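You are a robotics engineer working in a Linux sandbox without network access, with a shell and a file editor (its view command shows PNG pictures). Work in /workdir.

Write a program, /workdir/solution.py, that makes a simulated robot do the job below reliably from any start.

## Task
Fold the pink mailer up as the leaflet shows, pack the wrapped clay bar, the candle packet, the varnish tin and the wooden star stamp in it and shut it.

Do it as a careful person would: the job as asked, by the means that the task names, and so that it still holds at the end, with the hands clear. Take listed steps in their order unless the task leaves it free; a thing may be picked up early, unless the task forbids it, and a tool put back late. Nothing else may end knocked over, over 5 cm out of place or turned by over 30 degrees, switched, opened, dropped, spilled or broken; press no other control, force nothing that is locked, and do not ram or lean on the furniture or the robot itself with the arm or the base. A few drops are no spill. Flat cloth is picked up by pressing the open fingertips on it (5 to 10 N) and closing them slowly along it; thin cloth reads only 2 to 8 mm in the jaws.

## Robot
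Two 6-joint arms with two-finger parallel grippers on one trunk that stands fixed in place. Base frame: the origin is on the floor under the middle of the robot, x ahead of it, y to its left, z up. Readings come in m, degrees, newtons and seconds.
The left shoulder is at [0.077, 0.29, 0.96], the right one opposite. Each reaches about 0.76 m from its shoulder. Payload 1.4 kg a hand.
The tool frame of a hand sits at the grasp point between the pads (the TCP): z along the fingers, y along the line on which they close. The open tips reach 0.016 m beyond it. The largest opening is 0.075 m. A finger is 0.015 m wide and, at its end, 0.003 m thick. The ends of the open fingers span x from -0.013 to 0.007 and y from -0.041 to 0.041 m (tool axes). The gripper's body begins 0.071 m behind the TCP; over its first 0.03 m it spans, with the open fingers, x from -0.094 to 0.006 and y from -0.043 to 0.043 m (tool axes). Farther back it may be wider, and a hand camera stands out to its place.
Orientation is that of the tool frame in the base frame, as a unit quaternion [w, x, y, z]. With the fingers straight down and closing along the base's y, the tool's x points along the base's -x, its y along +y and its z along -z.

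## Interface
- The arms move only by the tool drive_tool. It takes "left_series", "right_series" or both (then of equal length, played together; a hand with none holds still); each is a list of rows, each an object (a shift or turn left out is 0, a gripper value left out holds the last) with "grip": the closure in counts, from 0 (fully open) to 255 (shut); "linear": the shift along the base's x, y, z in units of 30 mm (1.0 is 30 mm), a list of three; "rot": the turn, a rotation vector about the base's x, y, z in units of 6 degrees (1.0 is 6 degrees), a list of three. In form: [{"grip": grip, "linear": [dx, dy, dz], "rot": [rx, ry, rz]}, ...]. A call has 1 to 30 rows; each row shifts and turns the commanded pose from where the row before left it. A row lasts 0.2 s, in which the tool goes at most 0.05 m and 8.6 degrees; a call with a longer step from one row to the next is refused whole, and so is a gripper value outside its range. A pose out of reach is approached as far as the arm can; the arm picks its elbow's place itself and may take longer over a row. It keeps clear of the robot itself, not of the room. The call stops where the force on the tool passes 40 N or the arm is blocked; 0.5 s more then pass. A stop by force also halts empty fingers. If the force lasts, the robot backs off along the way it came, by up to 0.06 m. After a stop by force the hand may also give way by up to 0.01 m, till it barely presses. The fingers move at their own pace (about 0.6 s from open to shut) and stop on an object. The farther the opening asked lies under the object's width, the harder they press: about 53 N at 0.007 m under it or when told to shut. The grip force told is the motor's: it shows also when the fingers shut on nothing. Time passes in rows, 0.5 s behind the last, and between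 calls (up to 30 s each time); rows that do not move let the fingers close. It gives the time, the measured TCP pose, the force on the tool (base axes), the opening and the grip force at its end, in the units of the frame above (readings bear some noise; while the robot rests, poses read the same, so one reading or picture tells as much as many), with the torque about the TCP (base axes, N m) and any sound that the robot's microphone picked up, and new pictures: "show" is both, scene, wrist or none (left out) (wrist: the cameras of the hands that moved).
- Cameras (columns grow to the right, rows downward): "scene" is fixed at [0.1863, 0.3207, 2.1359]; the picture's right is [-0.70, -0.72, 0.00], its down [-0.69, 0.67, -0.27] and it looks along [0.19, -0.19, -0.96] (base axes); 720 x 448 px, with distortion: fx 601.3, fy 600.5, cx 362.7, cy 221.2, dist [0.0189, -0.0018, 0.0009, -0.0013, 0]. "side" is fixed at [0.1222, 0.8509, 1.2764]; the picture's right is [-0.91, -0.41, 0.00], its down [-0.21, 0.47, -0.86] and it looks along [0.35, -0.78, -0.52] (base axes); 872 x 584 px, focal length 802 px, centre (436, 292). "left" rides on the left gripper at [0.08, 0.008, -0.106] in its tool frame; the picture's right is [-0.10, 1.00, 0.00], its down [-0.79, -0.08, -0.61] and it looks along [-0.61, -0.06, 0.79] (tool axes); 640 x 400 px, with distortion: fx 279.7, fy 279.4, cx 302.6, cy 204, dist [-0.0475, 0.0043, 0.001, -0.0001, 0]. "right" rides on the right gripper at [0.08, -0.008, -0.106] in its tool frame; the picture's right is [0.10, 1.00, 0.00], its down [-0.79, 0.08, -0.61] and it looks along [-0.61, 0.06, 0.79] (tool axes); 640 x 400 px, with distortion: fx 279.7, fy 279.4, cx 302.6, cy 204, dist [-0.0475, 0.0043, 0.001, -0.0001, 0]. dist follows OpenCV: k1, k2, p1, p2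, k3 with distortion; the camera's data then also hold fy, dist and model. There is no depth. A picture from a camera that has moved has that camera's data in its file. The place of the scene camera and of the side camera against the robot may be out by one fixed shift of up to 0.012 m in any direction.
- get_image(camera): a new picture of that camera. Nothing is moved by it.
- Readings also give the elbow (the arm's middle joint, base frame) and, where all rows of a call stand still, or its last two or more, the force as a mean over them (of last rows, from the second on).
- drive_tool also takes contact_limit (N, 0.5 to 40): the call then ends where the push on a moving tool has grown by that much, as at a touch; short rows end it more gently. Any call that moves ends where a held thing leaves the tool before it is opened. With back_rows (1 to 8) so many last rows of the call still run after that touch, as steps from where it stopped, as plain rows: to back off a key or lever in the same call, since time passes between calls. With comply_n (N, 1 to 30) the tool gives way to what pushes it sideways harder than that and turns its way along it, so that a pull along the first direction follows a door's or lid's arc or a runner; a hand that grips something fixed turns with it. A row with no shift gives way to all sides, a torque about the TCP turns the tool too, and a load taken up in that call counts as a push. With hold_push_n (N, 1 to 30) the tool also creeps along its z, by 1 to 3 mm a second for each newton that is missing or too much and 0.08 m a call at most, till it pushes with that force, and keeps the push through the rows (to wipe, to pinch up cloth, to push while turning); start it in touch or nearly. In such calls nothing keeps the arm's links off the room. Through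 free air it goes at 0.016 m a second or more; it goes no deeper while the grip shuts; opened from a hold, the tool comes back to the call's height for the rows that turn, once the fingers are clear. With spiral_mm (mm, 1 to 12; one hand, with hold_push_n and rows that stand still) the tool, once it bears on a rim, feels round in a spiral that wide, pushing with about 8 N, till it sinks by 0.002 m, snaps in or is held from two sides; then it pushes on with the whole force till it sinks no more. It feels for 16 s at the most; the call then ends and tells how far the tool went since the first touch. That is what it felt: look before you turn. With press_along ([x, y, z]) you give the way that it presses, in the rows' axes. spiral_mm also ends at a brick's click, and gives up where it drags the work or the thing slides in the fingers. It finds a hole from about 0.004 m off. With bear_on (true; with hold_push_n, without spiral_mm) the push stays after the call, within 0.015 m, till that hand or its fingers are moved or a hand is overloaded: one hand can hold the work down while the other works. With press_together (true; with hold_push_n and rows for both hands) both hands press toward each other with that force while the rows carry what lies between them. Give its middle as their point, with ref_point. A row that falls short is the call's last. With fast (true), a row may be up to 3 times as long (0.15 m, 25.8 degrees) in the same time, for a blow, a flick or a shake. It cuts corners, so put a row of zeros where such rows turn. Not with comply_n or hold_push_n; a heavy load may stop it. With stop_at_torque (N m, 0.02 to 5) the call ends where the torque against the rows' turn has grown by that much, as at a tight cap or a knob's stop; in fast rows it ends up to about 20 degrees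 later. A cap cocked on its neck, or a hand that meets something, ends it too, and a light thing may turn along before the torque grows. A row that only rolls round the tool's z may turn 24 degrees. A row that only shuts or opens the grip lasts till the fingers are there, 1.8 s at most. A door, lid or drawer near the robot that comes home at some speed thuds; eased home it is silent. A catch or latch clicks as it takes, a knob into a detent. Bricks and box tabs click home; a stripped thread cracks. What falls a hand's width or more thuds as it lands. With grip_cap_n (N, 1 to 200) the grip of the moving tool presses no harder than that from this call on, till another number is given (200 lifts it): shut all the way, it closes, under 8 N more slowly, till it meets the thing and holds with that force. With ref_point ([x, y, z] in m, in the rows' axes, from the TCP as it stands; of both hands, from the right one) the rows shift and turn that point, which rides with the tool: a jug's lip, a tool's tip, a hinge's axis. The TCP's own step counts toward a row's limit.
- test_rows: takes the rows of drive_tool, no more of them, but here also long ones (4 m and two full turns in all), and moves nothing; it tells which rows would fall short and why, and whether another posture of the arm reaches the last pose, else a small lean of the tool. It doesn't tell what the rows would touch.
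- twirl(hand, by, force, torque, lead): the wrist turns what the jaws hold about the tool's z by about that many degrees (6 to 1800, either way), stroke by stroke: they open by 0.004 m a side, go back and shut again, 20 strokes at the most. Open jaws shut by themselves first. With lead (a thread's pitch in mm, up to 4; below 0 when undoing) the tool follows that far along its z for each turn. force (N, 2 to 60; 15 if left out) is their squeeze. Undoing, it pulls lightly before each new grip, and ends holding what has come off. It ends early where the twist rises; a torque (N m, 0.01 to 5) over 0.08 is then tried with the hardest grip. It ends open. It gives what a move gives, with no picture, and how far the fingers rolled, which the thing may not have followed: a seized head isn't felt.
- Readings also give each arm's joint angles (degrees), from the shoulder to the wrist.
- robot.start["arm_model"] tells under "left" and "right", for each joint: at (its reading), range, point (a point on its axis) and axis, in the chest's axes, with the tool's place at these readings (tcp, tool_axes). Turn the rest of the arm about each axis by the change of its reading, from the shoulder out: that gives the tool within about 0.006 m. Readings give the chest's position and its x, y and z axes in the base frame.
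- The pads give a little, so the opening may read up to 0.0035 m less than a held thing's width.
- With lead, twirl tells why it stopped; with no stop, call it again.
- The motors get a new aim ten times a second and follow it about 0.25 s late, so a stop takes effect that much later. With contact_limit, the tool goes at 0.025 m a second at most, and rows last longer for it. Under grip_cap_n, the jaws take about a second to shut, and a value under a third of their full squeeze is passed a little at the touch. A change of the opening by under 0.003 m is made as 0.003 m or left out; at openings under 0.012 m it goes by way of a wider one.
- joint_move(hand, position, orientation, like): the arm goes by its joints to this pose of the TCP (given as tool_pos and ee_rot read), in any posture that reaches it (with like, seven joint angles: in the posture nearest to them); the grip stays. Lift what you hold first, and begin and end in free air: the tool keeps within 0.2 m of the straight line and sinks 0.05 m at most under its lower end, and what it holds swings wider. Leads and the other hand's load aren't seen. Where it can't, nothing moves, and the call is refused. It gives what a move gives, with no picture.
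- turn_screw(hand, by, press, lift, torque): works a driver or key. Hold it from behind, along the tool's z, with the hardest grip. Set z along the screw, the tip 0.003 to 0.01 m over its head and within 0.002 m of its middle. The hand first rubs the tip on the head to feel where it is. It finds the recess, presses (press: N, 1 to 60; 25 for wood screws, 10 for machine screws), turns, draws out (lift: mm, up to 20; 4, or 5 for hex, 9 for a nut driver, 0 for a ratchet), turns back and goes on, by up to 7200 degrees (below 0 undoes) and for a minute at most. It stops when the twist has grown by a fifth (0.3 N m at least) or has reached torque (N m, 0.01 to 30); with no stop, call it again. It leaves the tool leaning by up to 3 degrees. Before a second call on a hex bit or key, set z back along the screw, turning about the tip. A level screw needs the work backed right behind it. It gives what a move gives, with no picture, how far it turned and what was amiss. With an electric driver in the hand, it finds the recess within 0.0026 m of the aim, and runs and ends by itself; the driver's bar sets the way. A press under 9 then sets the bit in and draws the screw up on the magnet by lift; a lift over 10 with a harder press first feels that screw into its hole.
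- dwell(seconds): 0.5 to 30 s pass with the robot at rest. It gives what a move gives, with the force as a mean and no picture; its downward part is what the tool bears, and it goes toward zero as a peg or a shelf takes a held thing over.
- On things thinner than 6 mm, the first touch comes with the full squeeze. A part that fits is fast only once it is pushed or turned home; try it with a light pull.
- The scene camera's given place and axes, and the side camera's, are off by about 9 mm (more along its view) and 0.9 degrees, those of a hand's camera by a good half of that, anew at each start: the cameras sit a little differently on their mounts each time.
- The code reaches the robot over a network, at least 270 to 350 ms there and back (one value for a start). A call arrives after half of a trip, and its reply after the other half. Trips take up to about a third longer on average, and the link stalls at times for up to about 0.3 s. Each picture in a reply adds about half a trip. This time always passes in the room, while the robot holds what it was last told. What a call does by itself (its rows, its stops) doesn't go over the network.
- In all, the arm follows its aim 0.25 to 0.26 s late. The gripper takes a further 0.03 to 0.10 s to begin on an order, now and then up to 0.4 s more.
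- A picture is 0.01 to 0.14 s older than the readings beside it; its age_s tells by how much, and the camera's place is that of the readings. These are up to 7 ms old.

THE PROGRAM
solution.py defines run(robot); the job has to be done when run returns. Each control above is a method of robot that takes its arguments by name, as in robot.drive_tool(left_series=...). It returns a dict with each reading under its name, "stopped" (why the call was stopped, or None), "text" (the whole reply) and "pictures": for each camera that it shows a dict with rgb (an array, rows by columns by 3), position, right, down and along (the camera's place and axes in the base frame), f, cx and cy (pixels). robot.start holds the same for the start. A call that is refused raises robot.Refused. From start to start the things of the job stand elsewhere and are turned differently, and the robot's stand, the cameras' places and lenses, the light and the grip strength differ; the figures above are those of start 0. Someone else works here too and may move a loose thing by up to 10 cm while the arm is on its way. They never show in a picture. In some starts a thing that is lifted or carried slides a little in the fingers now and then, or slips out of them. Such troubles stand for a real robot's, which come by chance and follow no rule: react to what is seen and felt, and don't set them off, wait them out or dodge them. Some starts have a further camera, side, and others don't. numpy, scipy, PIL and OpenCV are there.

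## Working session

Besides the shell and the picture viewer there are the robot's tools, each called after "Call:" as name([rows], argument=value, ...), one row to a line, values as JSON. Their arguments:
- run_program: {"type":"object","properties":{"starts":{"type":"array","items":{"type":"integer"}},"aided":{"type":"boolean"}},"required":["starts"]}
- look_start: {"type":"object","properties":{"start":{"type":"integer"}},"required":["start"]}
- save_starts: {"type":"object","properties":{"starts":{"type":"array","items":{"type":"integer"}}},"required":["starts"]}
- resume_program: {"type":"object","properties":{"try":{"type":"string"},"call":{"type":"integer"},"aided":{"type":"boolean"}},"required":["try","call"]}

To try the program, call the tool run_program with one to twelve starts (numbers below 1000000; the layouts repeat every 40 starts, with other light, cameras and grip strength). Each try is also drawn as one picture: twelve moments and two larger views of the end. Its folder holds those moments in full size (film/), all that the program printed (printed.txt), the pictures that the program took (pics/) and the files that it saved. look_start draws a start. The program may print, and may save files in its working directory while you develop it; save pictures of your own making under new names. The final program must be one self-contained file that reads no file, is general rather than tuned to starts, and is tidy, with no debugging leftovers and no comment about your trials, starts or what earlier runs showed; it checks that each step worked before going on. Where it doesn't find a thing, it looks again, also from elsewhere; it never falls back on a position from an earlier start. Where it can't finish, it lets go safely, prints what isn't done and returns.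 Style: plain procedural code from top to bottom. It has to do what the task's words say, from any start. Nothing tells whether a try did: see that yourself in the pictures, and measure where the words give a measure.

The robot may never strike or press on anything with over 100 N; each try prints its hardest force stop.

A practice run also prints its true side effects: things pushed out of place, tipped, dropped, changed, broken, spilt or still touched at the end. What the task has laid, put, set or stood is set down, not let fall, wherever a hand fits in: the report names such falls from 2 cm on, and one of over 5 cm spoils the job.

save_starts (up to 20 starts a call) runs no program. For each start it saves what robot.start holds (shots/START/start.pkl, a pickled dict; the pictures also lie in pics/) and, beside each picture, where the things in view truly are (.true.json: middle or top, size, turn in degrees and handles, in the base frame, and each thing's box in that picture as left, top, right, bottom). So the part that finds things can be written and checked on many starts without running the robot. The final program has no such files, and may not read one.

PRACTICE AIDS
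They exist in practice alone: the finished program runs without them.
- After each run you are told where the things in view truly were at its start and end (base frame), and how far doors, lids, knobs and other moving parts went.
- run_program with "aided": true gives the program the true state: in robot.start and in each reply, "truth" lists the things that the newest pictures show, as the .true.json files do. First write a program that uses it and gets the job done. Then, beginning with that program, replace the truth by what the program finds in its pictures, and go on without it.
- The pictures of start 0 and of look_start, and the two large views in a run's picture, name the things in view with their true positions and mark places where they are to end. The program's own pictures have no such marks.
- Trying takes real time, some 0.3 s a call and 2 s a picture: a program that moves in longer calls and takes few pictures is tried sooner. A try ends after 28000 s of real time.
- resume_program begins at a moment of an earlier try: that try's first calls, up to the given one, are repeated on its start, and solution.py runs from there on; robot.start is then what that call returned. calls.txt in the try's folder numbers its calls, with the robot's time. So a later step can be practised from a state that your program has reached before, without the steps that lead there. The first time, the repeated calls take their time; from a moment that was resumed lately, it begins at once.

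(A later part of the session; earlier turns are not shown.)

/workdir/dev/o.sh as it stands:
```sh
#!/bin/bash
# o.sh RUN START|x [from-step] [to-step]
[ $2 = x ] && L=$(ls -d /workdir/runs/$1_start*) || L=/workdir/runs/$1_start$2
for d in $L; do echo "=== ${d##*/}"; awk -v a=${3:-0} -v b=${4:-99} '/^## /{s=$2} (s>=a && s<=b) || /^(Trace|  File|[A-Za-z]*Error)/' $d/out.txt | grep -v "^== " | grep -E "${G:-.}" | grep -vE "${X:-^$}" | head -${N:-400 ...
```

```bash
cd /workdir && dev/o.sh 075 13 9 10
```

```text
=== 075_start13
## 9 lock_side right
[237] inspect v16 err[0 1.6 -0.5] || [440.5 1.8 -88.2] F=88 B=67 LFE=94 RFE=93 RBE=74 RO=36
[243] light |l [-90 15 27] e[0 -2 -1] F[0 1 -1] w2.7 | dM[-2 1 -1] F=88
[247] down 2.4 4.0 |l [-90 9 19] e[0 0 1] F[0 0 -4] w2.9 | dM[-2 1 -1] F=88
[251] down 2.3 5.2 |l [-91 9 18] e[-1 -1 0] F[0 0 -5] w2.9 | dM[-2 1 -1] F=88
[255] down 2.8 6.3 |l [-91 9 18] e[-1 -1 0] F[0 0 -6] w2.9 | dM[-2 1 -1] F=88
[259] down 2.2 7.7 |l [-91 8 17] e[-1 -1 -1] F[0 -1 -7] w2.9 | dM[-2 1 -1] F=88
[263] down -0.7 8.8 |l [-92 7 14] e[-2 -3 -4] F[0 -1 -8] w3.1 | dM[-2 1 -1] F=88
[268] firm |l [-94 5 12] e[-3 -4 -6] F[0 -2 -12] w2.3 | dM[-2 1 -1] F=88
[274] inspect v17 err[-0.3 -0.3 0 ] || [440.5 1.8 -88.2] F=88 B=82 LID=-29 LFE=86 LBE=86 LO=33
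[284] over |r [69 1 37] e[-3 1 -1] F[1 -1 -2] w47.0 | dM[0 0 -1] RT=77 RI=48
[289] down 3.0 4.0 |l [-93 7 10] e[-1 1 1] F[0 -1 -4] w2.9 | dM[0 0 -1] RT=84 RI=43
[293] down 3.3 5.5 |l [-93 7 10] e[-1 1 1] F[0 0 -6] w2.9 | dM[0 0 -1] RT=84 RI=43
[297] down 3.5 7.2 |l [-93 7 9] e[-1 1 1] F[0 0 -8] w2.9 | dM[0 0 -1] RT=84 RI=43
[301] down 3.8 8.9 |l [-93 6 9] e[-1 0 0] F[0 -1 -9] w2.9 | dM[0 0 -1] RT=85 RI=42
[305] down 3.9 10.8 |l [-94 5 8] e[-2 -1 -1] F[0 -1 -11] w2.9 | dM[0 0 -1] RT=85 RI=42
[309] down 4.3 12.8 |l [-94 5 8] e[-2 -1 -1] F[0 -1 -13] w2.9 | dM[0 0 -1] RT=85 RI=42
[313] down 5.0 14.9 |l [-95 5 8] e[-3 -1 -1] F[0 -1 -14] w2.9 | dM[0 0 -1] RT=85 RI=42
[317] down 5.8 17.4 |l [-95 4 7] e[-3 -1 -1] F[0 -1 -18] w3.1 | dM[0 0 -1] RT=85 RI=42
[322] firm |l [-95 5 7] e[-3 -1 -1] F[0 -1 -14] w2.3 | dM[0 0 -1] RT=85 RI=42
[326] roll |r [81 3 23] e[-3 3 2] F[0 1 -3] w24.5 | dM[0 0 -1] RT=99 RI=59
[330] shut |r [87 4 26] e[-3 5 5] F[0 1 -2] w8.6 | dM[1 -1 -1] RT=69 RI=111
[335] slide |r [87 3 22] e[-4 3 5] F[-1 2 -13] w9.4 | dM[1 -1 -1] RT=78 RI=102
 ! 336 drive_tool heard: click, click
[339] slide |r [87 3 18] e[-3 3 5] F[-1 2 -18] w9.5 | dM[1 -1 -1] RT=81 RI=100
[346] seat |r [91 -5 52] e[2 -5 -9] F[0 -1 -17] w0.0 | dM[1 -1 -1] RT=89 RI=91
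[355] inspect v18 err[1.9 -3 -0.1] RBE-12 || [439.7 11.8 -88.2] F=91 B=88 LID=-29 RFE=90 RBE=90 RO=90 RT=88 RI=91
stopped early
```

Call:
resume_program(try="074_start22", call=265, aided=true)

```text
start 22: the program ran to its end; ended at 758 s after 107 calls; force stops 0; side effects: none; picture: runs/076_start22/film.png
truly, at the start (base frame, m): pink mailer middle [0.428, 0.029, 0.741], turned -97.0 degrees; wrapped clay bar middle [0.529, 0.364, 0.749], turned -45.0 degrees; pink mailer inside top [0.432, 0.029, 0.743], turned -97.0 degrees; candle packet middle [0.503, 0.287, 0.749], turned -161.0 degrees; varnish tin middle [0.566, -0.176, 0.749], turned 106.0 degrees; wooden star stamp middle [0.494, -0.242, 0.749], turned 118.0 degrees; pink mailer left front ear middle [0.358, 0.154, 0.741], turned to -0.0 degrees (shut 90.0, open 0.0); pink mailer left wall top middle [0.447, 0.184, 0.741], turned to 0.0 degrees (shut 90.0, open 0.0); pink mailer left outer wall middle [0.443, 0.151, 0.741], turned to -0.0 degrees (shut 90.0, open 0.0); pink mailer left inner wall middle [0.451, 0.216, 0.741], turned to 0.0 degrees (shut 90.0, open 0.0); pink mailer left back ear middle [0.526, 0.132, 0.741], turned to 0.0 degrees (shut 90.0, open 0.0); pink mailer front wall middle [0.343, 0.04, 0.741], turned to 0.0 degrees (shut 90.0, open 0.0); pink mailer back wall middle [0.513, 0.018, 0.741], turned to -0.0 degrees (shut 90.0, open 0.0); pink mailer left lid wing middle [0.611, 0.11, 0.741], turned to 0.0 degrees (shut 90.0, open 0.0); pink mailer right front ear middle [0.329, -0.074, 0.741], turned to -0.0 degrees (shut 90.0, open 0.0); pink mailer lid middle [0.597, 0.008, 0.741], turned to -0.0 degrees (shut 90.0, open 0.0)
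truly, at the end (base frame, m): pink mailer middle [0.433, -0.014, 0.741], turned -93.0 degrees; wrapped clay bar middle [0.529, 0.364, 0.749], turned -45.0 degrees; pink mailer inside top [0.437, -0.015, 0.743], turned -93.0 degrees; candle packet middle [0.429, 0.374, 0.749], turned -124.0 degrees; varnish tin middle [0.41, -0.388, 0.749], turned 116.0 degrees; wooden star stamp middle [0.53, -0.37, 0.749], turned 126.0 degrees; pink mailer left wall top middle [0.438, 0.076, 0.801], turned to 88.8 degrees (shut 90.0, open 0.0); pink mailer left lid wing middle [0.527, 0.084, 0.848], turned to 0.1 degrees (shut 90.0, open 0.0); pink mailer left outer wall middle [0.439, 0.079, 0.771], turned to 89.5 degrees (shut 90.0, open 0.0); pink mailer left inner wall middle [0.438, 0.072, 0.772], turned to 90.5 degrees (shut 90.0, open 0.0); pink mailer left back ear middle [0.471, 0.074, 0.771], turned to 89.5 degrees (shut 90.0, open 0.0); pink mailer front wall middle [0.377, -0.011, 0.771], turned to 89.4 degrees (shut 90.0, open 0.0); pink mailer lid middle [0.521, -0.019, 0.847], turned to -29.0 degrees (shut 90.0, open 0.0); pink mailer tuck flap middle [0.563, -0.022, 0.916], turned to 1.1 degrees (shut 90.0, open 0.0); pink mailer back wall middle [0.491, -0.018, 0.771], turned to 87.5 degrees (shut 90.0, open 0.0); pink mailer right front ear middle [0.396, -0.102, 0.77], turned to 90.1 degrees (shut 90.0, open 0.0)
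truly, parts that move: pink mailer left front ear turns from 90 (shut) to 0 (open) degrees: -0 at the start, -16.2 to 172 on the way, 89.5 at the end; pink mailer left wall top turns from 90 (shut) to 0 (open) degrees: 0 at the start, 0 to 96 on the way, 88.8 at the end; pink mailer left outer wall turns from 90 (shut) to 0 (open) degrees: -0 at the start, -0 to 90.5 on the way, 89.5 at the end; pink mailer left inner wall turns from 90 (shut) to 0 (open) degrees: 0 at the start, 0 to 109.4 on the way, 90.5 at the end; pink mailer left back ear turns from 90 (shut) to 0 (open) degrees: 0 at the start, -2.2 to 140.4 on the way, 89.5 at the end; pink mailer front wall turns from 90 (shut) to 0 (open) degrees: 0 at the start, 0 to 142.4 on the way, 89.4 at the end; pink mailer back wall turns from 90 (shut) to 0 (open) degrees: -0 at the start, -0 to 141.5 on the way, 87.5 at the end; pink mailer left lid wing turns from 90 (shut) to 0 (open) degrees: 0 at the start, 0 to 0.1 on the way, 0.1 at the end
```

Call:
resume_program(try="074_start5", call=218, aided=true)

```text
start 5: the program ran to its end; ended at 657 s after 107 calls; force stops 0; side effects: none; picture: runs/077_start5/film.png
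truly, at the start (base frame, m): pink mailer middle [0.372, -0.114, 0.741], turned -120.0 degrees; wrapped clay bar middle [0.301, 0.11, 0.749], turned 110.0 degrees; pink mailer inside top [0.375, -0.116, 0.743], turned -120.0 degrees; candle packet middle [0.467, 0.191, 0.749], turned 33.0 degrees; varnish tin middle [0.392, -0.406, 0.749], turned 35.0 degrees; wooden star stamp middle [0.334, -0.505, 0.749], turned -91.0 degrees; pink mailer front wall middle [0.298, -0.071, 0.741], turned to 0.0 degrees (shut 90.0, open 0.0); pink mailer right back ear middle [0.387, -0.256, 0.741], turned to 0.0 degrees (shut 90.0, open 0.0); pink mailer left front ear middle [0.356, 0.028, 0.741], turned to -0.0 degrees (shut 90.0, open 0.0); pink mailer right inner wall middle [0.277, -0.277, 0.741], turned to 0.0 degrees (shut 90.0, open 0.0); pink mailer right wall top middle [0.294, -0.249, 0.741], turned to 0.0 degrees (shut 90.0, open 0.0); pink mailer right lid wing middle [0.468, -0.289, 0.741], turned to 0.0 degrees (shut 90.0, open 0.0); pink mailer right outer wall middle [0.31, -0.22, 0.741], turned to -0.0 degrees (shut 90.0, open 0.0); pink mailer left outer wall middle [0.433, -0.007, 0.741], turned to -0.0 degrees (shut 90.0, open 0.0); pink mailer right front ear middle [0.241, -0.171, 0.741], turned to -0.0 degrees (shut 90.0, open 0.0); pink mailer left wall top middle [0.45, 0.021, 0.741], turned to 0.0 degrees (shut 90.0, open 0.0)
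truly, at the end (base frame, m): pink mailer middle [0.431, -0.006, 0.741], turned -90.0 degrees; wrapped clay bar middle [0.388, 0.385, 0.749], turned -121.0 degrees; pink mailer inside top [0.435, -0.006, 0.743], turned -90.0 degrees; candle packet middle [0.505, 0.364, 0.749], turned 53.0 degrees; varnish tin middle [0.392, -0.406, 0.749], turned 35.0 degrees; wooden star stamp middle [0.334, -0.505, 0.749], turned -91.0 degrees; pink mailer left wall top middle [0.431, 0.084, 0.801], turned to 88.5 degrees (shut 90.0, open 0.0); pink mailer left lid wing middle [0.519, 0.098, 0.848], turned to 0.2 degrees (shut 90.0, open 0.0); pink mailer left outer wall middle [0.431, 0.087, 0.771], turned to 89.5 degrees (shut 90.0, open 0.0); pink mailer left inner wall middle [0.431, 0.08, 0.772], turned to 90.8 degrees (shut 90.0, open 0.0); pink mailer left back ear middle [0.464, 0.084, 0.771], turned to 89.5 degrees (shut 90.0, open 0.0); pink mailer lid middle [0.519, -0.006, 0.847], turned to -29.0 degrees (shut 90.0, open 0.0); pink mailer front wall middle [0.375, -0.007, 0.771], turned to 90.7 degrees (shut 90.0, open 0.0); pink mailer tuck flap middle [0.561, -0.006, 0.916], turned to 1.1 degrees (shut 90.0, open 0.0); pink mailer back wall middle [0.489, -0.006, 0.771], turned to 87.5 degrees (shut 90.0, open 0.0); pink mailer right front ear middle [0.401, -0.096, 0.769], turned to 90.4 degrees (shut 90.0, open 0.0)
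truly, parts that move: pink mailer front wall turns from 90 (shut) to 0 (open) degrees: 0 at the start, 0 to 142.6 on the way, 90.7 at the end; pink mailer right back ear turns from 90 (shut) to 0 (open) degrees: 0 at the start, -3 to 142.5 on the way, 80.8 at the end; pink mailer left front ear turns from 90 (shut) to 0 (open) degrees: -0 at the start, -16.8 to 172 on the way, 89.5 at the end; pink mailer right inner wall turns from 90 (shut) to 0 (open) degrees: 0 at the start, 0 to 7.5 on the way, 1 at the end; pink mailer right wall top turns from 90 (shut) to 0 (open) degrees: 0 at the start, 0 to 8.5 on the way, 1 at the end; pink mailer right lid wing turns from 90 (shut) to 0 (open) degrees: 0 at the start, 0 to 0.1 on the way, 0.1 at the end; pink mailer right outer wall turns from 90 (shut) to 0 (open) degrees: -0 at the start, -0 to 85.8 on the way, 33.1 at the end; pink mailer left outer wall turns from 90 (shut) to 0 (open) degrees: -0 at the start, -0 to 90.5 on the way, 89.5 at the end
```

```bash
cd /workdir && dev/o.sh 076 22 9 10 && dev/o.sh 077 5 9 10
```

```text
=== 076_start22
## 9 lock_side left
[269] inspect v18 err[-0.2 -1.9 0.3] || [424.5 4.2 -90.8] F=88 B=67 LFE=92 LBE=74 LO=36 RFE=93
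[275] light |r [90 15 26] e[0 -2 -1] F[0 -1 1] w2.6 | dM[2 1 0] F=88
[279] down 1.1 4.0 |r [90 9 17] e[1 -1 -1] F[0 0 -3] w2.9 | dM[2 1 0] F=88
[284] firm |r [92 8 15] e[2 -2 -2] F[0 0 -13] w2.1 | dM[2 1 0] F=88
[290] inspect v19 err[-1.7 -0.1 -0.2] F-6 RO+49 || [424.5 4.2 -90.8] F=88 B=79 RFE=89 RBE=89 RO=33 SUBST
[300] over |l [-70 -1 36] e[2 -1 -2] F[-1 -1 -1] w47.3 | dM[-1 0 0] LT=69 LI=59
[305] down 2.7 4.0 |r [91 7 9] e[-1 1 1] F[0 -1 -2] w2.9 | dM[-1 0 1] LT=73 LI=58
[309] down 3.1 5.4 |r [92 7 9] e[0 1 1] F[0 -1 -4] w2.9 | dM[-1 0 1] LT=73 LI=58
[313] down 3.7 6.9 |r [92 7 9] e[0 1 1] F[0 -1 -6] w2.9 | dM[-1 0 1] LT=73 LI=58
[317] down 3.5 8.7 |r [92 6 8] e[0 0 0] F[0 -1 -7] w2.9 | dM[-1 0 1] LT=73 LI=58
[321] down 4.1 10.5 |r [92 5 8] e[0 0 0] F[0 -1 -9] w2.9 | dM[-1 0 1] LT=73 LI=58
[325] down 4.1 12.5 |r [93 5 7] e[2 -1 -1] F[0 -2 -11] w2.9 | dM[-1 0 1] LT=73 LI=58
[329] down 4.2 14.6 |r [94 4 7] e[2 -1 -2] F[0 -1 -13] w2.9 | dM[-1 0 1] LT=73 LI=58
[333] down 5.5 16.7 |r [94 4 7] e[3 -1 -1] F[0 -1 -15] w2.9 | dM[-1 0 1] LT=73 LI=58
[338] firm |r [94 5 7] e[2 0 -1] F[0 -1 -12] w2.1 | dM[-1 0 1] LT=73 LI=58
[342] roll |l [-83 0 22] e[0 0 1] F[0 1 -2] w24.2 | dM[-1 0 1] LT=96 LI=65
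[346] shut |l [-89 1 23] e[1 1 2] F[0 0 0] w8.3 | dM[-1 0 1] LT=71 LI=109
[351] slide |l [-89 -1 20] e[1 -1 3] F[1 2 -13] w9.1 | dM[-1 0 1] LT=73 LI=107
 ! 352 drive_tool heard: click, click
[355] slide |l [-89 -1 16] e[1 -1 3] F[1 2 -17] w9.6 | dM[-1 0 1] LT=81 LI=100
[362] seat |l [-90 -6 55] e[-1 -6 -6] F[0 0 -19] w0.0 | dM[-1 0 1] LT=90 LI=90
[371] inspect v20 err[-0.2 2 0 ] F-9 LBE-10 || [424.8 -5.8 -91.8] F=89 B=88 LID=-29 LFE=90 LBE=90 LO=90 LT=89 LI=90 RFE=90
stopped early
=== 077_start5
## 9 lock_side left
[222] inspect v13 err[-0.5 -3.3 0.6] F-7 || [435.1 3.9 -89.8] F=88 B=66 LFE=87 LBE=78 LO=39 RFE=94
[228] light |r [89 17 26] e[-1 0 -2] F[0 -1 2] w2.5 | dM[3 -1 1] F=89 B=66
[232] down -0.8 4.0 |r [89 10 14] e[0 -2 -2] F[0 1 -5] w2.7 | dM[3 -1 1] F=88 B=79
[237] firm |r [90 8 11] e[0 -4 -5] F[0 0 -14] w2.0 | dM[3 -1 1] F=89 B=79
[243] inspect v14 err[-1.8 -2.1 0.3] F-6 RO+57 || [435.1 3.9 -89.8] F=89 B=80 LFE=87 RFE=90 RBE=90 RO=32 SUBST
[253] over |l [-69 4 38] e[3 4 0] F[-1 -1 -2] w46.7 | dM[-1 0 0] F=89 LT=71 LI=56
[258] down 6.8 4.0 |r [91 11 13] e[-2 4 5] F[0 1 -5] w2.7 | dM[-1 0 0] F=90 LT=72 LI=56
[262] down 3.7 6.5 |r [92 9 9] e[-1 2 1] F[0 0 -6] w2.7 | dM[-1 0 0] F=91 LT=73 LI=56
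[266] down 4.2 8.3 |r [92 9 8] e[-1 2 1] F[0 0 -8] w2.7 | dM[-1 0 0] F=91 LT=73 LI=56
[270] down 4.3 10.4 |r [92 8 8] e[0 1 0] F[0 -1 -10] w2.7 | dM[-1 0 0] F=91 LT=73 LI=56
[274] down 4.0 12.6 |r [92 7 6] e[0 0 -1] F[0 0 -13] w2.7 | dM[-1 0 0] F=91 LT=73 LI=56
[278] down 4.5 14.5 |r [92 6 6] e[-1 -1 -2] F[0 0 -15] w2.7 | dM[-1 0 0] F=91 LT=73 LI=56
[282] down 4.7 16.8 |r [93 6 5] e[1 -1 -2] F[0 -1 -15] w2.7 | dM[-1 0 0] F=91 LT=73 LI=56
[286] down 4.0 19.1 |r [95 4 4] e[2 -3 -4] F[0 -1 -17] w2.7 | dM[-1 0 0] F=91 LT=73 LI=55
[291] firm |r [93 7 6] e[1 0 -2] F[0 -2 -12] w2.2 | dM[-1 0 0] F=91 LT=73 LI=55
[295] roll |l [-82 3 22] e[2 3 1] F[0 0 -3] w24.3 | dM[-1 0 0] F=91 LT=96 LI=64
[299] shut |l [-88 4 24] e[2 4 3] F[0 1 -2] w8.5 | dM[-2 -1 0] F=91 LT=68 LI=112
[304] slide |l [-89 3 22] e[1 3 5] F[1 1 -14] w9.2 | dM[-2 -1 0] F=91 LT=78 LI=103
 ! 305 drive_tool heard: click, click
[308] slide |l [-88 3 20] e[2 3 7] F[1 2 -20] w9.5 | dM[-2 -1 0] F=91 LT=80 LI=100
[315] seat |l [-91 -2 60] e[-2 -2 -1] F[0 1 -22] w0.0 | dM[-2 -1 0] LT=90 LI=91
[324] inspect v15 err[0.2 -0.7 0.5] F-8 TK-7 LFE-9 LBE-8 RBE+8 || [434.9 -6.1 -90.8] F=91 B=88 LID=-29 LFE=90 LBE=90 LO=90 LT=88 LI=91 RFE=90 RBE=81
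stopped early
```

```bash
cd /workdir && cat src/a_shape.py src/c_survey.py src/c_things.py
```

```text
# ---------------------------------------------------------------- the mailer's shape

def both_halves(half):
    return np.vstack([half, np.array(half)[::-1] * [-1, 1]])


# Each panel as it lies flat: the panel that it hangs on, how far out their crease is and which way, its outline.
PANELS = {
    "floor": (None, 0.0, (0, 0), both_halves([(93.3, -56.5), (93.3, 56.5)])),
    "front": ("floor", 56.5, (0, -1), both_halves([(7, -107.5), (10.5, -115.2), (91, -115.2), (91, -56.5)])),
    "back": ("floor", 56.5, (0, 1), both_halves([(91, 56.5), (91, 115.5)])),
    "lid": ("back", 115.5, (0, 1), both_halves([(82, 115.5), (82, 225)])),
    "tuck": ("lid", 225.0, (0, 1), both_halves([(78.5, 225), (78.5, 254), (76.5, 262.5), (72, 269.8), (65, 275.2), (56, 277.4)]))}
EAR = np.array([(90, 58.7), (139.5, 58.7), (143.3, 63), (143.3, 97.5), (117.8, 111.4), (90, 113.3)])
SIDE_PANELS = {
    "front ear": ("front", 90.0, (EAR * [1, -1])[::-1]),
    "back ear": ("back", 90.0, EAR),
    "wall": ("floor", 93.3, [(93.3, -57.9), (152.3, -57.9), (152.3, 57.9), (93.3, 57.9)]),
    "top": ("{} wall", 152.3, [(152.3, -54.3), (159.1, -54.3), (159.1, 54.3), (152.3, 54.3)]),
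    "inner": ("{} top", 159.1, [(159.1, -54), (217, -50.8), (217, -41), (219.7, -38.5), (219.7, -20.5), (217, -18),
                                (217, 18), (219.7, 20.5), (219.7, 38.5), (217, 41), (217, 50.8), (159.1, 54)]),
    "wing": ("lid", 82.0, [(82, 117), (86, 117), (98.7, 122.6), (109.5, 131.2), (117.5, 140.2), (124.3, 149.3),
                           (133, 164), (133, 200.7), (82, 218)])}
PANELS.update({f"{side} {name}": (parent.format(side), crease, (-SIDE[side], 0),
                                  (np.array(outline) * [-SIDE[side], 1])[::-SIDE[side]])
               for side in HANDS for name, (parent, crease, outline) in SIDE_PANELS.items()})


def placed(box, points):
    """From the mailer's frame to the robot's; box is its x, y and turn."""
    return np.asarray(points, float) @ about_z(box[2]).T + [box[0], box[1], TABLE]


def panel_poses(box, folds):
    """For each panel, the turn and shift that take its flat outline to where it is."""
    poses = {None: (about_z(box[2]), placed(box, [0, 0, CARD / 2]))}
    for name, (parent, crease, outward, _) in PANELS.items():
        out = np.array([*outward, 0.0])
        fold = turn(folds.get(name, 0.0) * np.array([out[1], -out[0], 0.0]))
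        axes, shift = poses[parent]
        poses[name] = (axes @ fold, shift + axes @ (out - fold @ out) * crease)
    return poses


def flat(points):
    return np.c_[points, np.zeros(len(points))]


def speckle(outline, gap=14.0):
    """Points all over a panel."""
    xs, ys = (np.arange(low + gap / 2, high, gap) for low, high in zip(outline.min(0), outline.max(0)))
    inside = [(x, y) for x in xs for y in ys if cv2.pointPolygonTest(outline.astype(np.float32), (x, y), False) > 0]
    rim = [np.linspace(a, b, int(np.linalg.norm(b - a) / gap) + 2)[1:] for a, b in zip(outline, np.roll(outline, -1, 0))]
    return flat(np.vstack(rim + inside))


SPECKLES = {name: speckle(panel[3]) for name, panel in PANELS.items()}


def mailer_points(box, folds):
    poses = panel_poses(box, folds)
    return np.vstack([SPECKLES[name] @ poses[name][0].T + poses[name][1] for name in PANELS])


# ---------------------------------------------------------------- the things that go in it

# Length, width, the heights between which it is coloured, that colour, and whether it has a white label.
ITEMS = {"clay bar": (62, 40, 1, 18, (0.72, -0.7), True),
         "candle packet": (60, 30, 1, 18, (-0.68, -0.73), True),
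         "varnish tin": (39, 39, 12, 19, (-0.72, 0.7), False),
         "star stamp": (34, 34, 1, 18, (0.55, -0.83), False)}


def item_outline(name):
    half = np.array(ITEMS[name][:2]) / 2
    if name == "varnish tin":
        return half * [about_z(angle)[:2, 0] for angle in range(0, 360, 20)]
    return half * [(1, 1), (1, -1), (-1, -1), (-1, 1)]


SPECKLES.update({name: speckle(item_outline(name)) + 16 * UP for name in ITEMS})


# ---------------------------------------------------------------- getting about without touching anything

def beads(start, end, first, last, count):
    """A row of balls, each as place and radius."""
    start, end = np.r_[start, first], np.r_[end, last]
    return start + np.arange(count)[:, None] / (count - 1) * (end - start)


# In the tool's axes, from the fingertips: the gripper with its camera, and one finger at the middle.
GRIPPER = np.vstack([beads((-44, 0, -182), (-44, 0, -120), 32, 32, 3), beads((-5, 0, -150), (80, 0, -126), 9, 18, 4)]
                    + [beads((x, -30, -102), (x, 30, -102), 17, 17, 3) for x in (-80, -44, -8)])
FINGER = np.vstack([beads((0, 2, -5), (-4, 10, -72), 5, 12, 6), beads((-22, 4, -30), (-84, 9, -76), 6, 11, 5)])
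MARGINS = np.array([22.0, 25.0, 15.0, 12.0])      # to the things, the other arm, the table and the robot's body


def balls(arm, q, width):
    """The arm as balls: upper arm, forearm, wrist, gripper and fingers."""
    cal = arm["cal"]
    place, axes, p, lines = chain(arm, q + cal[:6] + sag(arm, q))
    bend = p[2] + 72 * turn(-42 * lines[2]) @ unit(p[3] - p[2])
    out = np.sign(lines[4] @ (p[4] - p[5])) * lines[4]
    hand = np.vstack([GRIPPER, FINGER + [0, width / 2, 0, 0], FINGER * [1, -1, 1, 1] - [0, width / 2, 0, 0]])
    hand[:, :3] = place + (hand[:, :3] + TIP) @ axes.T
    whole = np.vstack([beads(p[1], p[2], 42, 42, 6), beads(bend, p[3], 40, 34, 7), beads(p[3], p[4] - 40 * out, 34, 34, 3),
                       beads(p[4] + 10 * out, p[4] + 28 * out, 36, 36, 2), hand])
    whole[:, :3] = (whole[:, :3] - BASE_PIVOT) @ turn(cal[6:9]).T + BASE_PIVOT + cal[9:12]
    return whole


def surroundings(hand, apart_from=None):
    """What a hand has to keep clear of: points on the things, and the other arm as it is and as it is told to be."""
    points = [S["fixtures"]] + [placed(item, SPECKLES[name]) for name, item in S["items"].items() if name != apart_from]
    if S["box"] is not None:
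        points.append(mailer_points(S["box"], S["folds"]))
    arm = S[other(hand)]
    return cKDTree(np.vstack(points)), np.vstack([balls(arm, q, arm["width"]) for q in (arm["q"], arm["aim"])])


def clearances(arm, q, width, around):
    things, rival = around
    own = balls(arm, q, width)[4:]
    centre, radius = own[:, :3], own[:, 3]
    body = np.minimum(np.maximum(centre[:, 0] - 170, centre[:, 2] - 925), np.maximum(centre[:, 0] - 80, np.abs(centre[:, 1]) - 120))
    return np.array([(things.query(centre, distance_upper_bound=120)[0] - radius).min(),
                     (cdist(centre, rival[:, :3]) - radius[:, None] - rival[:, 3]).min(),
                     (centre[:, 2] - radius).min() - TABLE, (body - radius)[2:].min()])


def joint_steps(arm, stations, step, swing):
    """Joint angles from station to station, no further apart than that for the fingertips."""
    rows = []
    for a, b in zip(stations, stations[1:]):
        poses = [chain(arm, a + (b - a) * k)[:2] for k in (0, 0.5, 1)]
        count = 2 * max(max(np.linalg.norm(u[0] - v[0]) / step, np.linalg.norm(turn_of(u[1] @ v[1].T)) / swing)
                        for u, v in zip(poses, poses[1:]))
        rows += list(np.linspace(a, b, int(max(count, np.abs(b - a).max() / swing / 1.5)) + 2)[1:])
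    return rows


def find_route(hand, goal, width):
    """Stations between the arm's joint angles and the goal's that keep it clear, and by how much they fail to."""
    arm, around = S[hand], surroundings(hand)
    ends = [(q, chain(arm, q)[0], np.minimum(clearances(arm, q, width, around), MARGINS)) for q in (arm["q"], goal)]
    low, high = (arm["limits"] + [[4, -4], [4, -4], [16, -16], [4, -4], [4, -4], [4, -4]]).T

    def fault(vias):
        total = 0.0
        for q in joint_steps(arm, [arm["q"], *vias, goal], 30, 12)[:-1]:
            need = np.min([MARGINS] + [gaps - 4 + 0.2 * np.linalg.norm(chain(arm, q)[0] - place) for _, place, gaps in ends], 0)
            total += np.maximum(need - clearances(arm, q, width, around), 0).sum()
        return total

    def drawn_back(q, back, up):
        place, axes = chain(arm, q)[:2]
        return np.clip(solve(arm, place - back * axes[:, 2] + up * UP, axes, q)[0], low, high)
    best, chance = (fault([]), []), np.random.default_rng(0)
    shifts = [(60, 40), (0, 90), (110, 0), (60, 120)]
    for attempt in range(200):
        if best[0] < 3:
            break
        if attempt < len(shifts):
            vias = [drawn_back(q, *shifts[attempt]) for q in (arm["q"], goal)]
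            vias.insert(1, np.mean(vias, 0))
        else:
            vias = np.array(best[1] or np.linspace(arm["q"], goal, 5)[1:-1])
            nudge = chance.normal(size=6) * chance.choice([5, 12, 25])
            vias = list(np.clip(vias + np.outer(chance.random(3) < 0.6, nudge), low, high))
        best = min(best, (fault(vias), vias), key=lambda route: route[0])
    return best[1], best[0]


def travel(hand, way, show=None):
    """Take a hand to a waypoint through free air."""
    arm = S[hand]
    goal, room = joints_for(arm, way["tip"], way["axes"])
    width = arm["width"] if way["width"] is None else way["width"]
    vias, fault = find_route(hand, goal, max(width, arm["width"])) if room >= 0 else ([], np.inf)
    insist(fault <= 40, "there is no clear way for the " + hand + " arm")
    rows = joint_steps(arm, [arm["q"], *vias, goal], 45, 8) + [goal] * (2 if show else 1)
    send({hand: [aim_for(arm, q, np.zeros(6), width) for q in rows]}, show)


def is_free(hand, way, around, margin=8.0):
    """Whether the arm reaches a waypoint with room to spare, and without touching anything there."""
    q, room = joints_for(S[hand], way["tip"], way["axes"])
    return room > 5 and (clearances(S[hand], q, way["width"], around) > [margin, 15, -4, 6]).all()


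def back_off():
    """Let go of the card, and take both hands out of it."""
    S["holder"] = None
    for hand in HANDS:
        for back, up in ((45, 75), (0, 100), (80, 20)):
            try:
                if clearances(S[hand], S[hand]["q"], S[hand]["width"], surroundings(hand))[[0, 2]].min() < 40:
                    tip, axes = tip_meant(hand)
                    drive(hand, to(), rest=1)
                    drive(hand, to(width=np.clip(opening(hand) + 12, 30, OPEN)), rest=2, grip_cap_n=200)
                    drive(hand, to(tip - back * axes[:, 2] + up * UP), step=15)
                break
            except Setback as trouble:
                print("Backing off:", trouble)


# ---------------------------------------------------------------- looking about

# For the left hand: heading off the arm's own, pitch, roll, and the camera's distance from what it looks at.
SURVEY = [(95, -22, -12, 300), (55, 8, 10, 240), (15, 28, -20, 210), (-10, 15, 22, 200),
          (-30, 40, 0, 200), (-65, 20, 20, 210), (-100, -15, 12, 260)]
OVERVIEWS = [(-15, 5, 0, 330), (-40, 0, 0, 360), (15, -5, 0, 360)]


def stand_aside(*hands):
    for hand in hands:
        travel(hand, to(np.array([260.0, 470.0 * SIDE[hand], 980.0]), attitude(-10 * SIDE[hand], 15)))


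def viewpoint(hand, target, heading, pitch, roll, distance):
    """A waypoint from which the hand's camera sees the target, or None."""
    arm, around = S[hand], surroundings(hand)
    axes = attitude(bearing(target - arm["point"][0]) + heading * SIDE[hand], pitch, roll * SIDE[hand])
    tip = target - distance * axes @ arm["mount"][1][:, 2] - axes @ (arm["mount"][0] - TIP)
    tip[2] = max(tip[2], TABLE + 55)
    tip[0] += max(0, 260 - (tip + axes @ (arm["mount"][0] - TIP))[0])
    for inward in (0, 40, 80):
        way = to(tip + inward * unit(np.r_[arm["point"][0][:2] - tip[:2], 0]), axes, OPEN, free=True)
        if is_free(hand, way, around, 20):
            return way
    return None


def glance(hand, way):
    """Move a hand and take its camera's picture there."""
    drive(hand, way, rest=2, show="wrist")
    learn_friction(hand)
    return view_of(hand, S["reply"]["pictures"][hand]) if hand in S["reply"]["pictures"] else look(hand)


def overviews(hand, target):
    """Pictures of a place from a hand's camera, one after the other, each from elsewhere."""
    for stance in OVERVIEWS:
        way = viewpoint(hand, target, *stance)
        if way is not None:
            yield glance(hand, way)


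def fixed_views():
    return [look(name) for name in S["cameras"]]


def blank_in(view):
    """The flat blank's pose by one picture alone, or None."""
    seen = fit_mailer([view], search_mailer(view, {}, np.array([400.0, 0.0, 0.0]), range(-180, 180, 5)), {}, (30, 20, 12, 8, 5))
    return seen and seen[0]


def find_blank():
    """A first rough idea of where the blank lies and the leaflet stands."""
    views = (look(name) for name in ("scene", "side") if name in S["robot"].start["pictures"])
    for view in chained(views, *(overviews(hand, np.array([450.0, 0.0, TABLE])) for hand in HANDS)):
        S["box"] = blank_in(view)
        if S["box"] is not None:
            return find_leaflet(view, S["box"])
    raise Setback("the mailer is not in sight")


def survey():
    """Look at the flat blank from many sides, to learn its pose and the errors of the arms and cameras."""
    sightings, views, box = [], [], S["box"]
    before = blank_in(look("scene"))
    for hand in HANDS:
        own = []
        for stance in SURVEY:
            way = viewpoint(hand, placed(box, [0, 40, 0]), *stance)
            if way is None:
                continue
            own.append(glance(hand, way))
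            known = sum(view["name"] == hand for view, _, _ in S["sightings"] + sightings)
            spread = np.array([2, 2, 2, 6, 6, 6]) if known > 1 else np.array([5, 5, 5, 20, 20, 20])
            seen = fit_camera(own[-1], box, (30, 20, 12, 6, 3, 3), spread)
            if seen is None and not known:
                guess = search_mailer(own[-1], {}, box, range(-15, 20, 5))
                seen = fit_camera(own[-1], guess, (30, 20, 12, 6, 3, 3), spread)
                box = guess if seen else box
            if seen:
                sightings.append((own[-1], seen[1], None))
                box = calibrate(sightings, box)
        pixels = find_fingertips(hand, own) if own else None
        if pixels is not None:
            S["fingertips"][hand] = (own[0], pixels)
        stand_aside(hand)
        insist(sum(view["name"] == hand for view, _, _ in S["sightings"] + sightings) > 2, "the " + hand + " camera does not find the blank")
        views += own
    S["box"] = box = calibrate(sightings, box)
    after = blank_in(look("scene"))
    insist(before is None or after is None or np.linalg.norm(after[:2] - before[:2]) < 4, "the blank has been moved")
    S["sightings"] += [(view, met, box) for view, met, _ in sightings]
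    for view in views:
        view["pose"] = camera_pose(S[view["name"]], view["q"])
    for name in set(S["robot"].start["pictures"]) - set(HANDS):
        view = look(name)
        rough = blank_in(view)
        if rough is not None:
            view["pose"] = (view["pose"][0] + np.r_[box[:2] - rough[:2], 0], view["pose"][1])
        seen = fit_camera(view, box, (20, 12, 6, 3, 3), np.array([1.0, 1.0, 1.0, 15, 15, 15]))
        if seen:
            S["cameras"][name] = seen[0]
    note('survey', sightings)
    return fixed_views() + views


def inspect(hand, *doubtful):
    """Find the mailer's pose and folds anew, with a free hand's camera and the fixed ones.

    The doubtful creases may stand at any angle; the others are near where they were."""
    for view in overviews(hand, placed(S["box"], [0, 30, 40])):
        views = fixed_views() + [view]
        box = search_mailer(views[0], S["folds"], S["box"], range(-30, 35, 5))
        if disagreement(views, S["box"], S["folds"]) < disagreement(views, box, S["folds"]) + 1000:
            box = S["box"]
        seen = fit_mailer(views, box, S["folds"], (20, 12))
        folds = try_creases(views, (seen or [box])[0], S["folds"], doubtful)
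        seen = fit_mailer(views, (seen or [box])[0], folds)
        seen = note('inspect', views, doubtful, seen)
        if seen:
            S["box"], S["folds"] = seen
            return views
    raise Setback("the mailer is not as it was left")


# ---------------------------------------------------------------- carrying the things

CARRY = 34.0        # just high enough to pass over the others
# Where each thing lies in the mailer, clear of the lid's wings, and the hand's pitch that fits between the walls there.
PACKED = {"clay bar": (-27, 24, 23), "candle packet": (-27, -25, 17), "varnish tin": (39, 24, 23), "star stamp": (39, -25, 17)}


def in_mailer(points):
    return (np.asarray(points)[..., :2] - S["box"][:2]) @ about_z(S["box"][2])[:2, :2]


def floor_under(item):
    return CARD * (np.abs(in_mailer(item)) < [90, 56]).all()


def is_packed(name):
    return (np.abs(in_mailer(placed(S["items"][name], flat(item_outline(name))))) < [68, 57]).all()


def look_for(name, views=None):
    """Find a thing in the pictures at hand, or else with the hands' cameras, wherever it has got to."""
    near = S["items"].get(name, S["box"])
    targets = [placed(near, [0, 0, 0])] + [np.array([x, y, TABLE]) for x in (S["edge"] + 120, 600) for y in (330, -330)]
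    searches = [overviews("left" if target[1] > 0 else "right", target) for target in targets]
    for view in chained(views or fixed_views(), *searches):
        item = find_item(view, name, near, 560)
        if item is not None:
            S["items"][name] = item
            return
    raise Setback("the " + name + " is not in sight")


def span_of(name, item, heading):
    """How wide a thing is between the pads of a hand with this heading."""
    outline = item_outline(name) @ about_z(item[2] - heading)[:2, :2].T
    rim = np.linspace(outline, np.roll(outline, 1, 0), 40).reshape(-1, 2)
    return np.ptp(rim[np.abs(rim[:, 0]) < 8, 1])


def around_item(name, item, heading, pitch, lift=0.0, back=0.0):
    """A waypoint with the open jaws on either side of a thing, or so far above and back from there."""
    axes, slant = attitude(heading, pitch), np.sin(np.radians(pitch))
    tip = placed([*item[:2], heading], [5 * slant, 0, floor_under(item) + 6 + 4 * abs(slant) + lift])
    return to(tip - back * axes[:, 2], axes, min(span_of(name, item, heading) + (14 if floor_under(item) else 28), OPEN), free=back > 0)


def grips(name, item, for_packing):
    """The ways to take a thing, best first, each as hand, heading and pitch."""
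    oblong, options = ITEMS[name][0] > ITEMS[name][1], []
    turns = range(0, 360, 15) if name == "varnish tin" else (90, 270) if for_packing and oblong else range(0, 360, 90)
    skews, pitches = ([0], [PACKED[name][2]]) if for_packing else ([0, -20, 20, -40, 40], [20, 5, 35, -12, 44, 52, -28])
    for hand, quarter, skew, pitch in product(HANDS, turns, skews, pitches):
        heading, way = item[2] + quarter + skew, item[:2] - S[hand]["point"][0][:2]
        off = abs(wrap(heading - bearing(way)))
        if off < 112 and np.linalg.norm(way) < 720 and (span := span_of(name, item, heading)) < 64:
            options.append((off / 60 + abs(pitch - 20) / 25 + abs(skew) / 10 + (span > 50)
                            + abs(item[1] - 300 * SIDE[hand]) / 100, hand, heading, pitch))
    around = {hand: surroundings(hand, name) for hand in HANDS}
    for _, hand, heading, pitch in sorted(options):
        if all(is_free(hand, around_item(name, item, heading, pitch, *off), around[hand], -4 if floor_under(item) else 3)
               for off in ((0, 0), (CARRY, 0), (35, 45))):
            yield hand, heading, pitch


def pick_up(name, plan):
    """Look closely at a thing and grip it as the plan says; gives the hand and what the plan gave."""
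    for _ in range(4):
        hand, heading, pitch, goal = plan(name)
        expected = S["items"][name]
        item = find_item(glance(hand, around_item(name, expected, heading, pitch, 35, 45)), name, expected, 130, floor_under(expected))
        item = note('item', name, hand, item)
        if item is None:
            stand_aside(hand)
            look_for(name)
            continue
        S["items"][name] = item
        alike = {"varnish tin": 1e-6, "star stamp": 90}.get(name, 180)
        twist = (item[2] - expected[2] + alike / 2) % alike - alike / 2
        if np.linalg.norm(item[:2] - expected[:2]) < 20 and abs(twist) < 15:
            break
    else:
        raise Setback("the " + name + " is not where it was seen")
    way, span = around_item(name, item, heading + twist, pitch), span_of(name, item, heading + twist)
    drive(hand, to(way["tip"] + 22 * UP, way["axes"], way["width"]), step=12, rest=1)
    drive(hand, to(way["tip"] - 0.7 * astray(hand) * [1, 1, 0]), step=6, rest=2)
    rep('down', hand)
    insist(astray(hand)[2] < 7, "a finger has landed on the " + name)
    drive(hand, to(width=min(span + 8, OPEN)), rest=1)
    drive(hand, to(width=0), rest=7, grip_cap_n=15)
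    rep('grip', hand)
    insist(opening(hand) > ITEMS[name][1] - 6, "the jaws have missed the " + name)
    from_item = (tip_now(hand)[0] - placed(item, [0, 0, floor_under(item)])) @ about_z(heading + twist)
    S["load"] = (name, from_item * [1, 0, 1], pitch, wrap(item[2] - heading - twist), opening(hand))
    return hand, goal


def bearing_load(goal, lift, **manner):
    """A waypoint with the gripped thing so far above a place, given with the hand's heading."""
    _, from_item, pitch, _, _ = S["load"]
    return to(placed(goal, from_item + lift * UP), attitude(goal[2], pitch), **manner)


def carry(hand, way):
    name, _, _, _, width = S["load"]
    drive(hand, [to(tip_meant(hand)[0] + CARRY * UP, step=12)] + way, step=22, rest=1)
    rep('carried', hand)
    insist(opening(hand) > width - 12, "the " + name + " has slipped out of the jaws")


def set_down(hand, goal):
    name, _, _, twist, width = S["load"]
    aim = goal - np.r_[0.7 * astray(hand)[:2], 0]
    drive(hand, [bearing_load(aim, floor_under(goal) + 6, step=6), bearing_load(aim, floor_under(goal) - 1, push=-2 * UP, step=3)], rest=2)
    rep('set', hand)
    drive(hand, to(width=min(width + 11, OPEN)), rest=3, grip_cap_n=200)
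    drive(hand, to(tip_meant(hand)[0] + 85 * UP), step=12)
    S["items"][name] = goal + [0, 0, twist]


def plan_parking(name):
    """A grip on a thing, and a bare place out of the way to which it can be carried and taken again from."""
    item = S["items"][name]
    spots = places((S["bare"] > 62) & (S["out of the way"] > 48))
    spots = spots[(spots % 20 == [10, 0]).all(1)]
    for neighbour in set(S["items"]) - {name}:
        spots = spots[np.linalg.norm(spots - S["items"][neighbour][:2], axis=1) > 100]
    for hand, heading, pitch in islice(grips(name, item, False), 12):
        shoulder, around = S[hand]["point"][0][:2], surroundings(hand, name)
        best = np.array([np.clip(340 + 3 * pitch, S["edge"] + 60, 480), 380 * SIDE[hand]])
        for spot in sorted(spots, key=lambda p: np.linalg.norm(p - best) + 0.3 * np.linalg.norm(p - item[:2]))[:120:3]:
            for swing in wrap(bearing(spot - shoulder) - heading) + np.array([45, -45, 0]):
                change = np.r_[spot - item[:2], swing]
                stages = (around_item(name, item + k * change, heading + k * swing, pitch, lift)
                          for k, lift in [(1, 0), (1, 85)] + [(k, CARRY) for k in np.arange(0.1, 1, 0.1)])
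                if abs(swing) < 170 and all(is_free(hand, way, around, 3) for way in stages) and any(grips(name, item + change, True)):
                    return hand, heading, pitch, np.r_[spot, heading + swing]
    raise Setback("there is no way to move the " + name)


def park(name):
    hand, goal = pick_up(name, plan_parking)
    carry(hand, [bearing_load(goal, CARRY), bearing_load(goal, 16, step=8)])
    set_down(hand, goal)
    item = find_item(look(hand), name, goal, 60)
    insist(item is not None, "the " + name + " is not where it was put")
    S["items"][name] = note('item', name, hand, item)


def plan_packing(name):
    grip = next(grips(name, S["items"][name], True), None)
    insist(grip, "the " + name + " cannot be gripped as it lies")
    return *grip, np.r_[placed(S["box"], [*PACKED[name][:2], 0])[:2], S["box"][2] + 90]


def put_in(name):
    """Carry a thing low to the side of the box, over its wall and to its place; see that the box is still there."""
    hand, goal = pick_up(name, plan_packing)
    gate = [np.r_[placed(S["box"], [-SIDE[hand] * x, -10, 0])[:2], goal[2]] for x in (215, 145)]
    way = [] if floor_under(S["items"][name]) else [bearing_load(gate[0], CARRY + 4), bearing_load(gate[1], 80), bearing_load(goal, 80)]
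    carry(hand, way + [bearing_load(goal, 30, step=10)])
    set_down(hand, goal)
```

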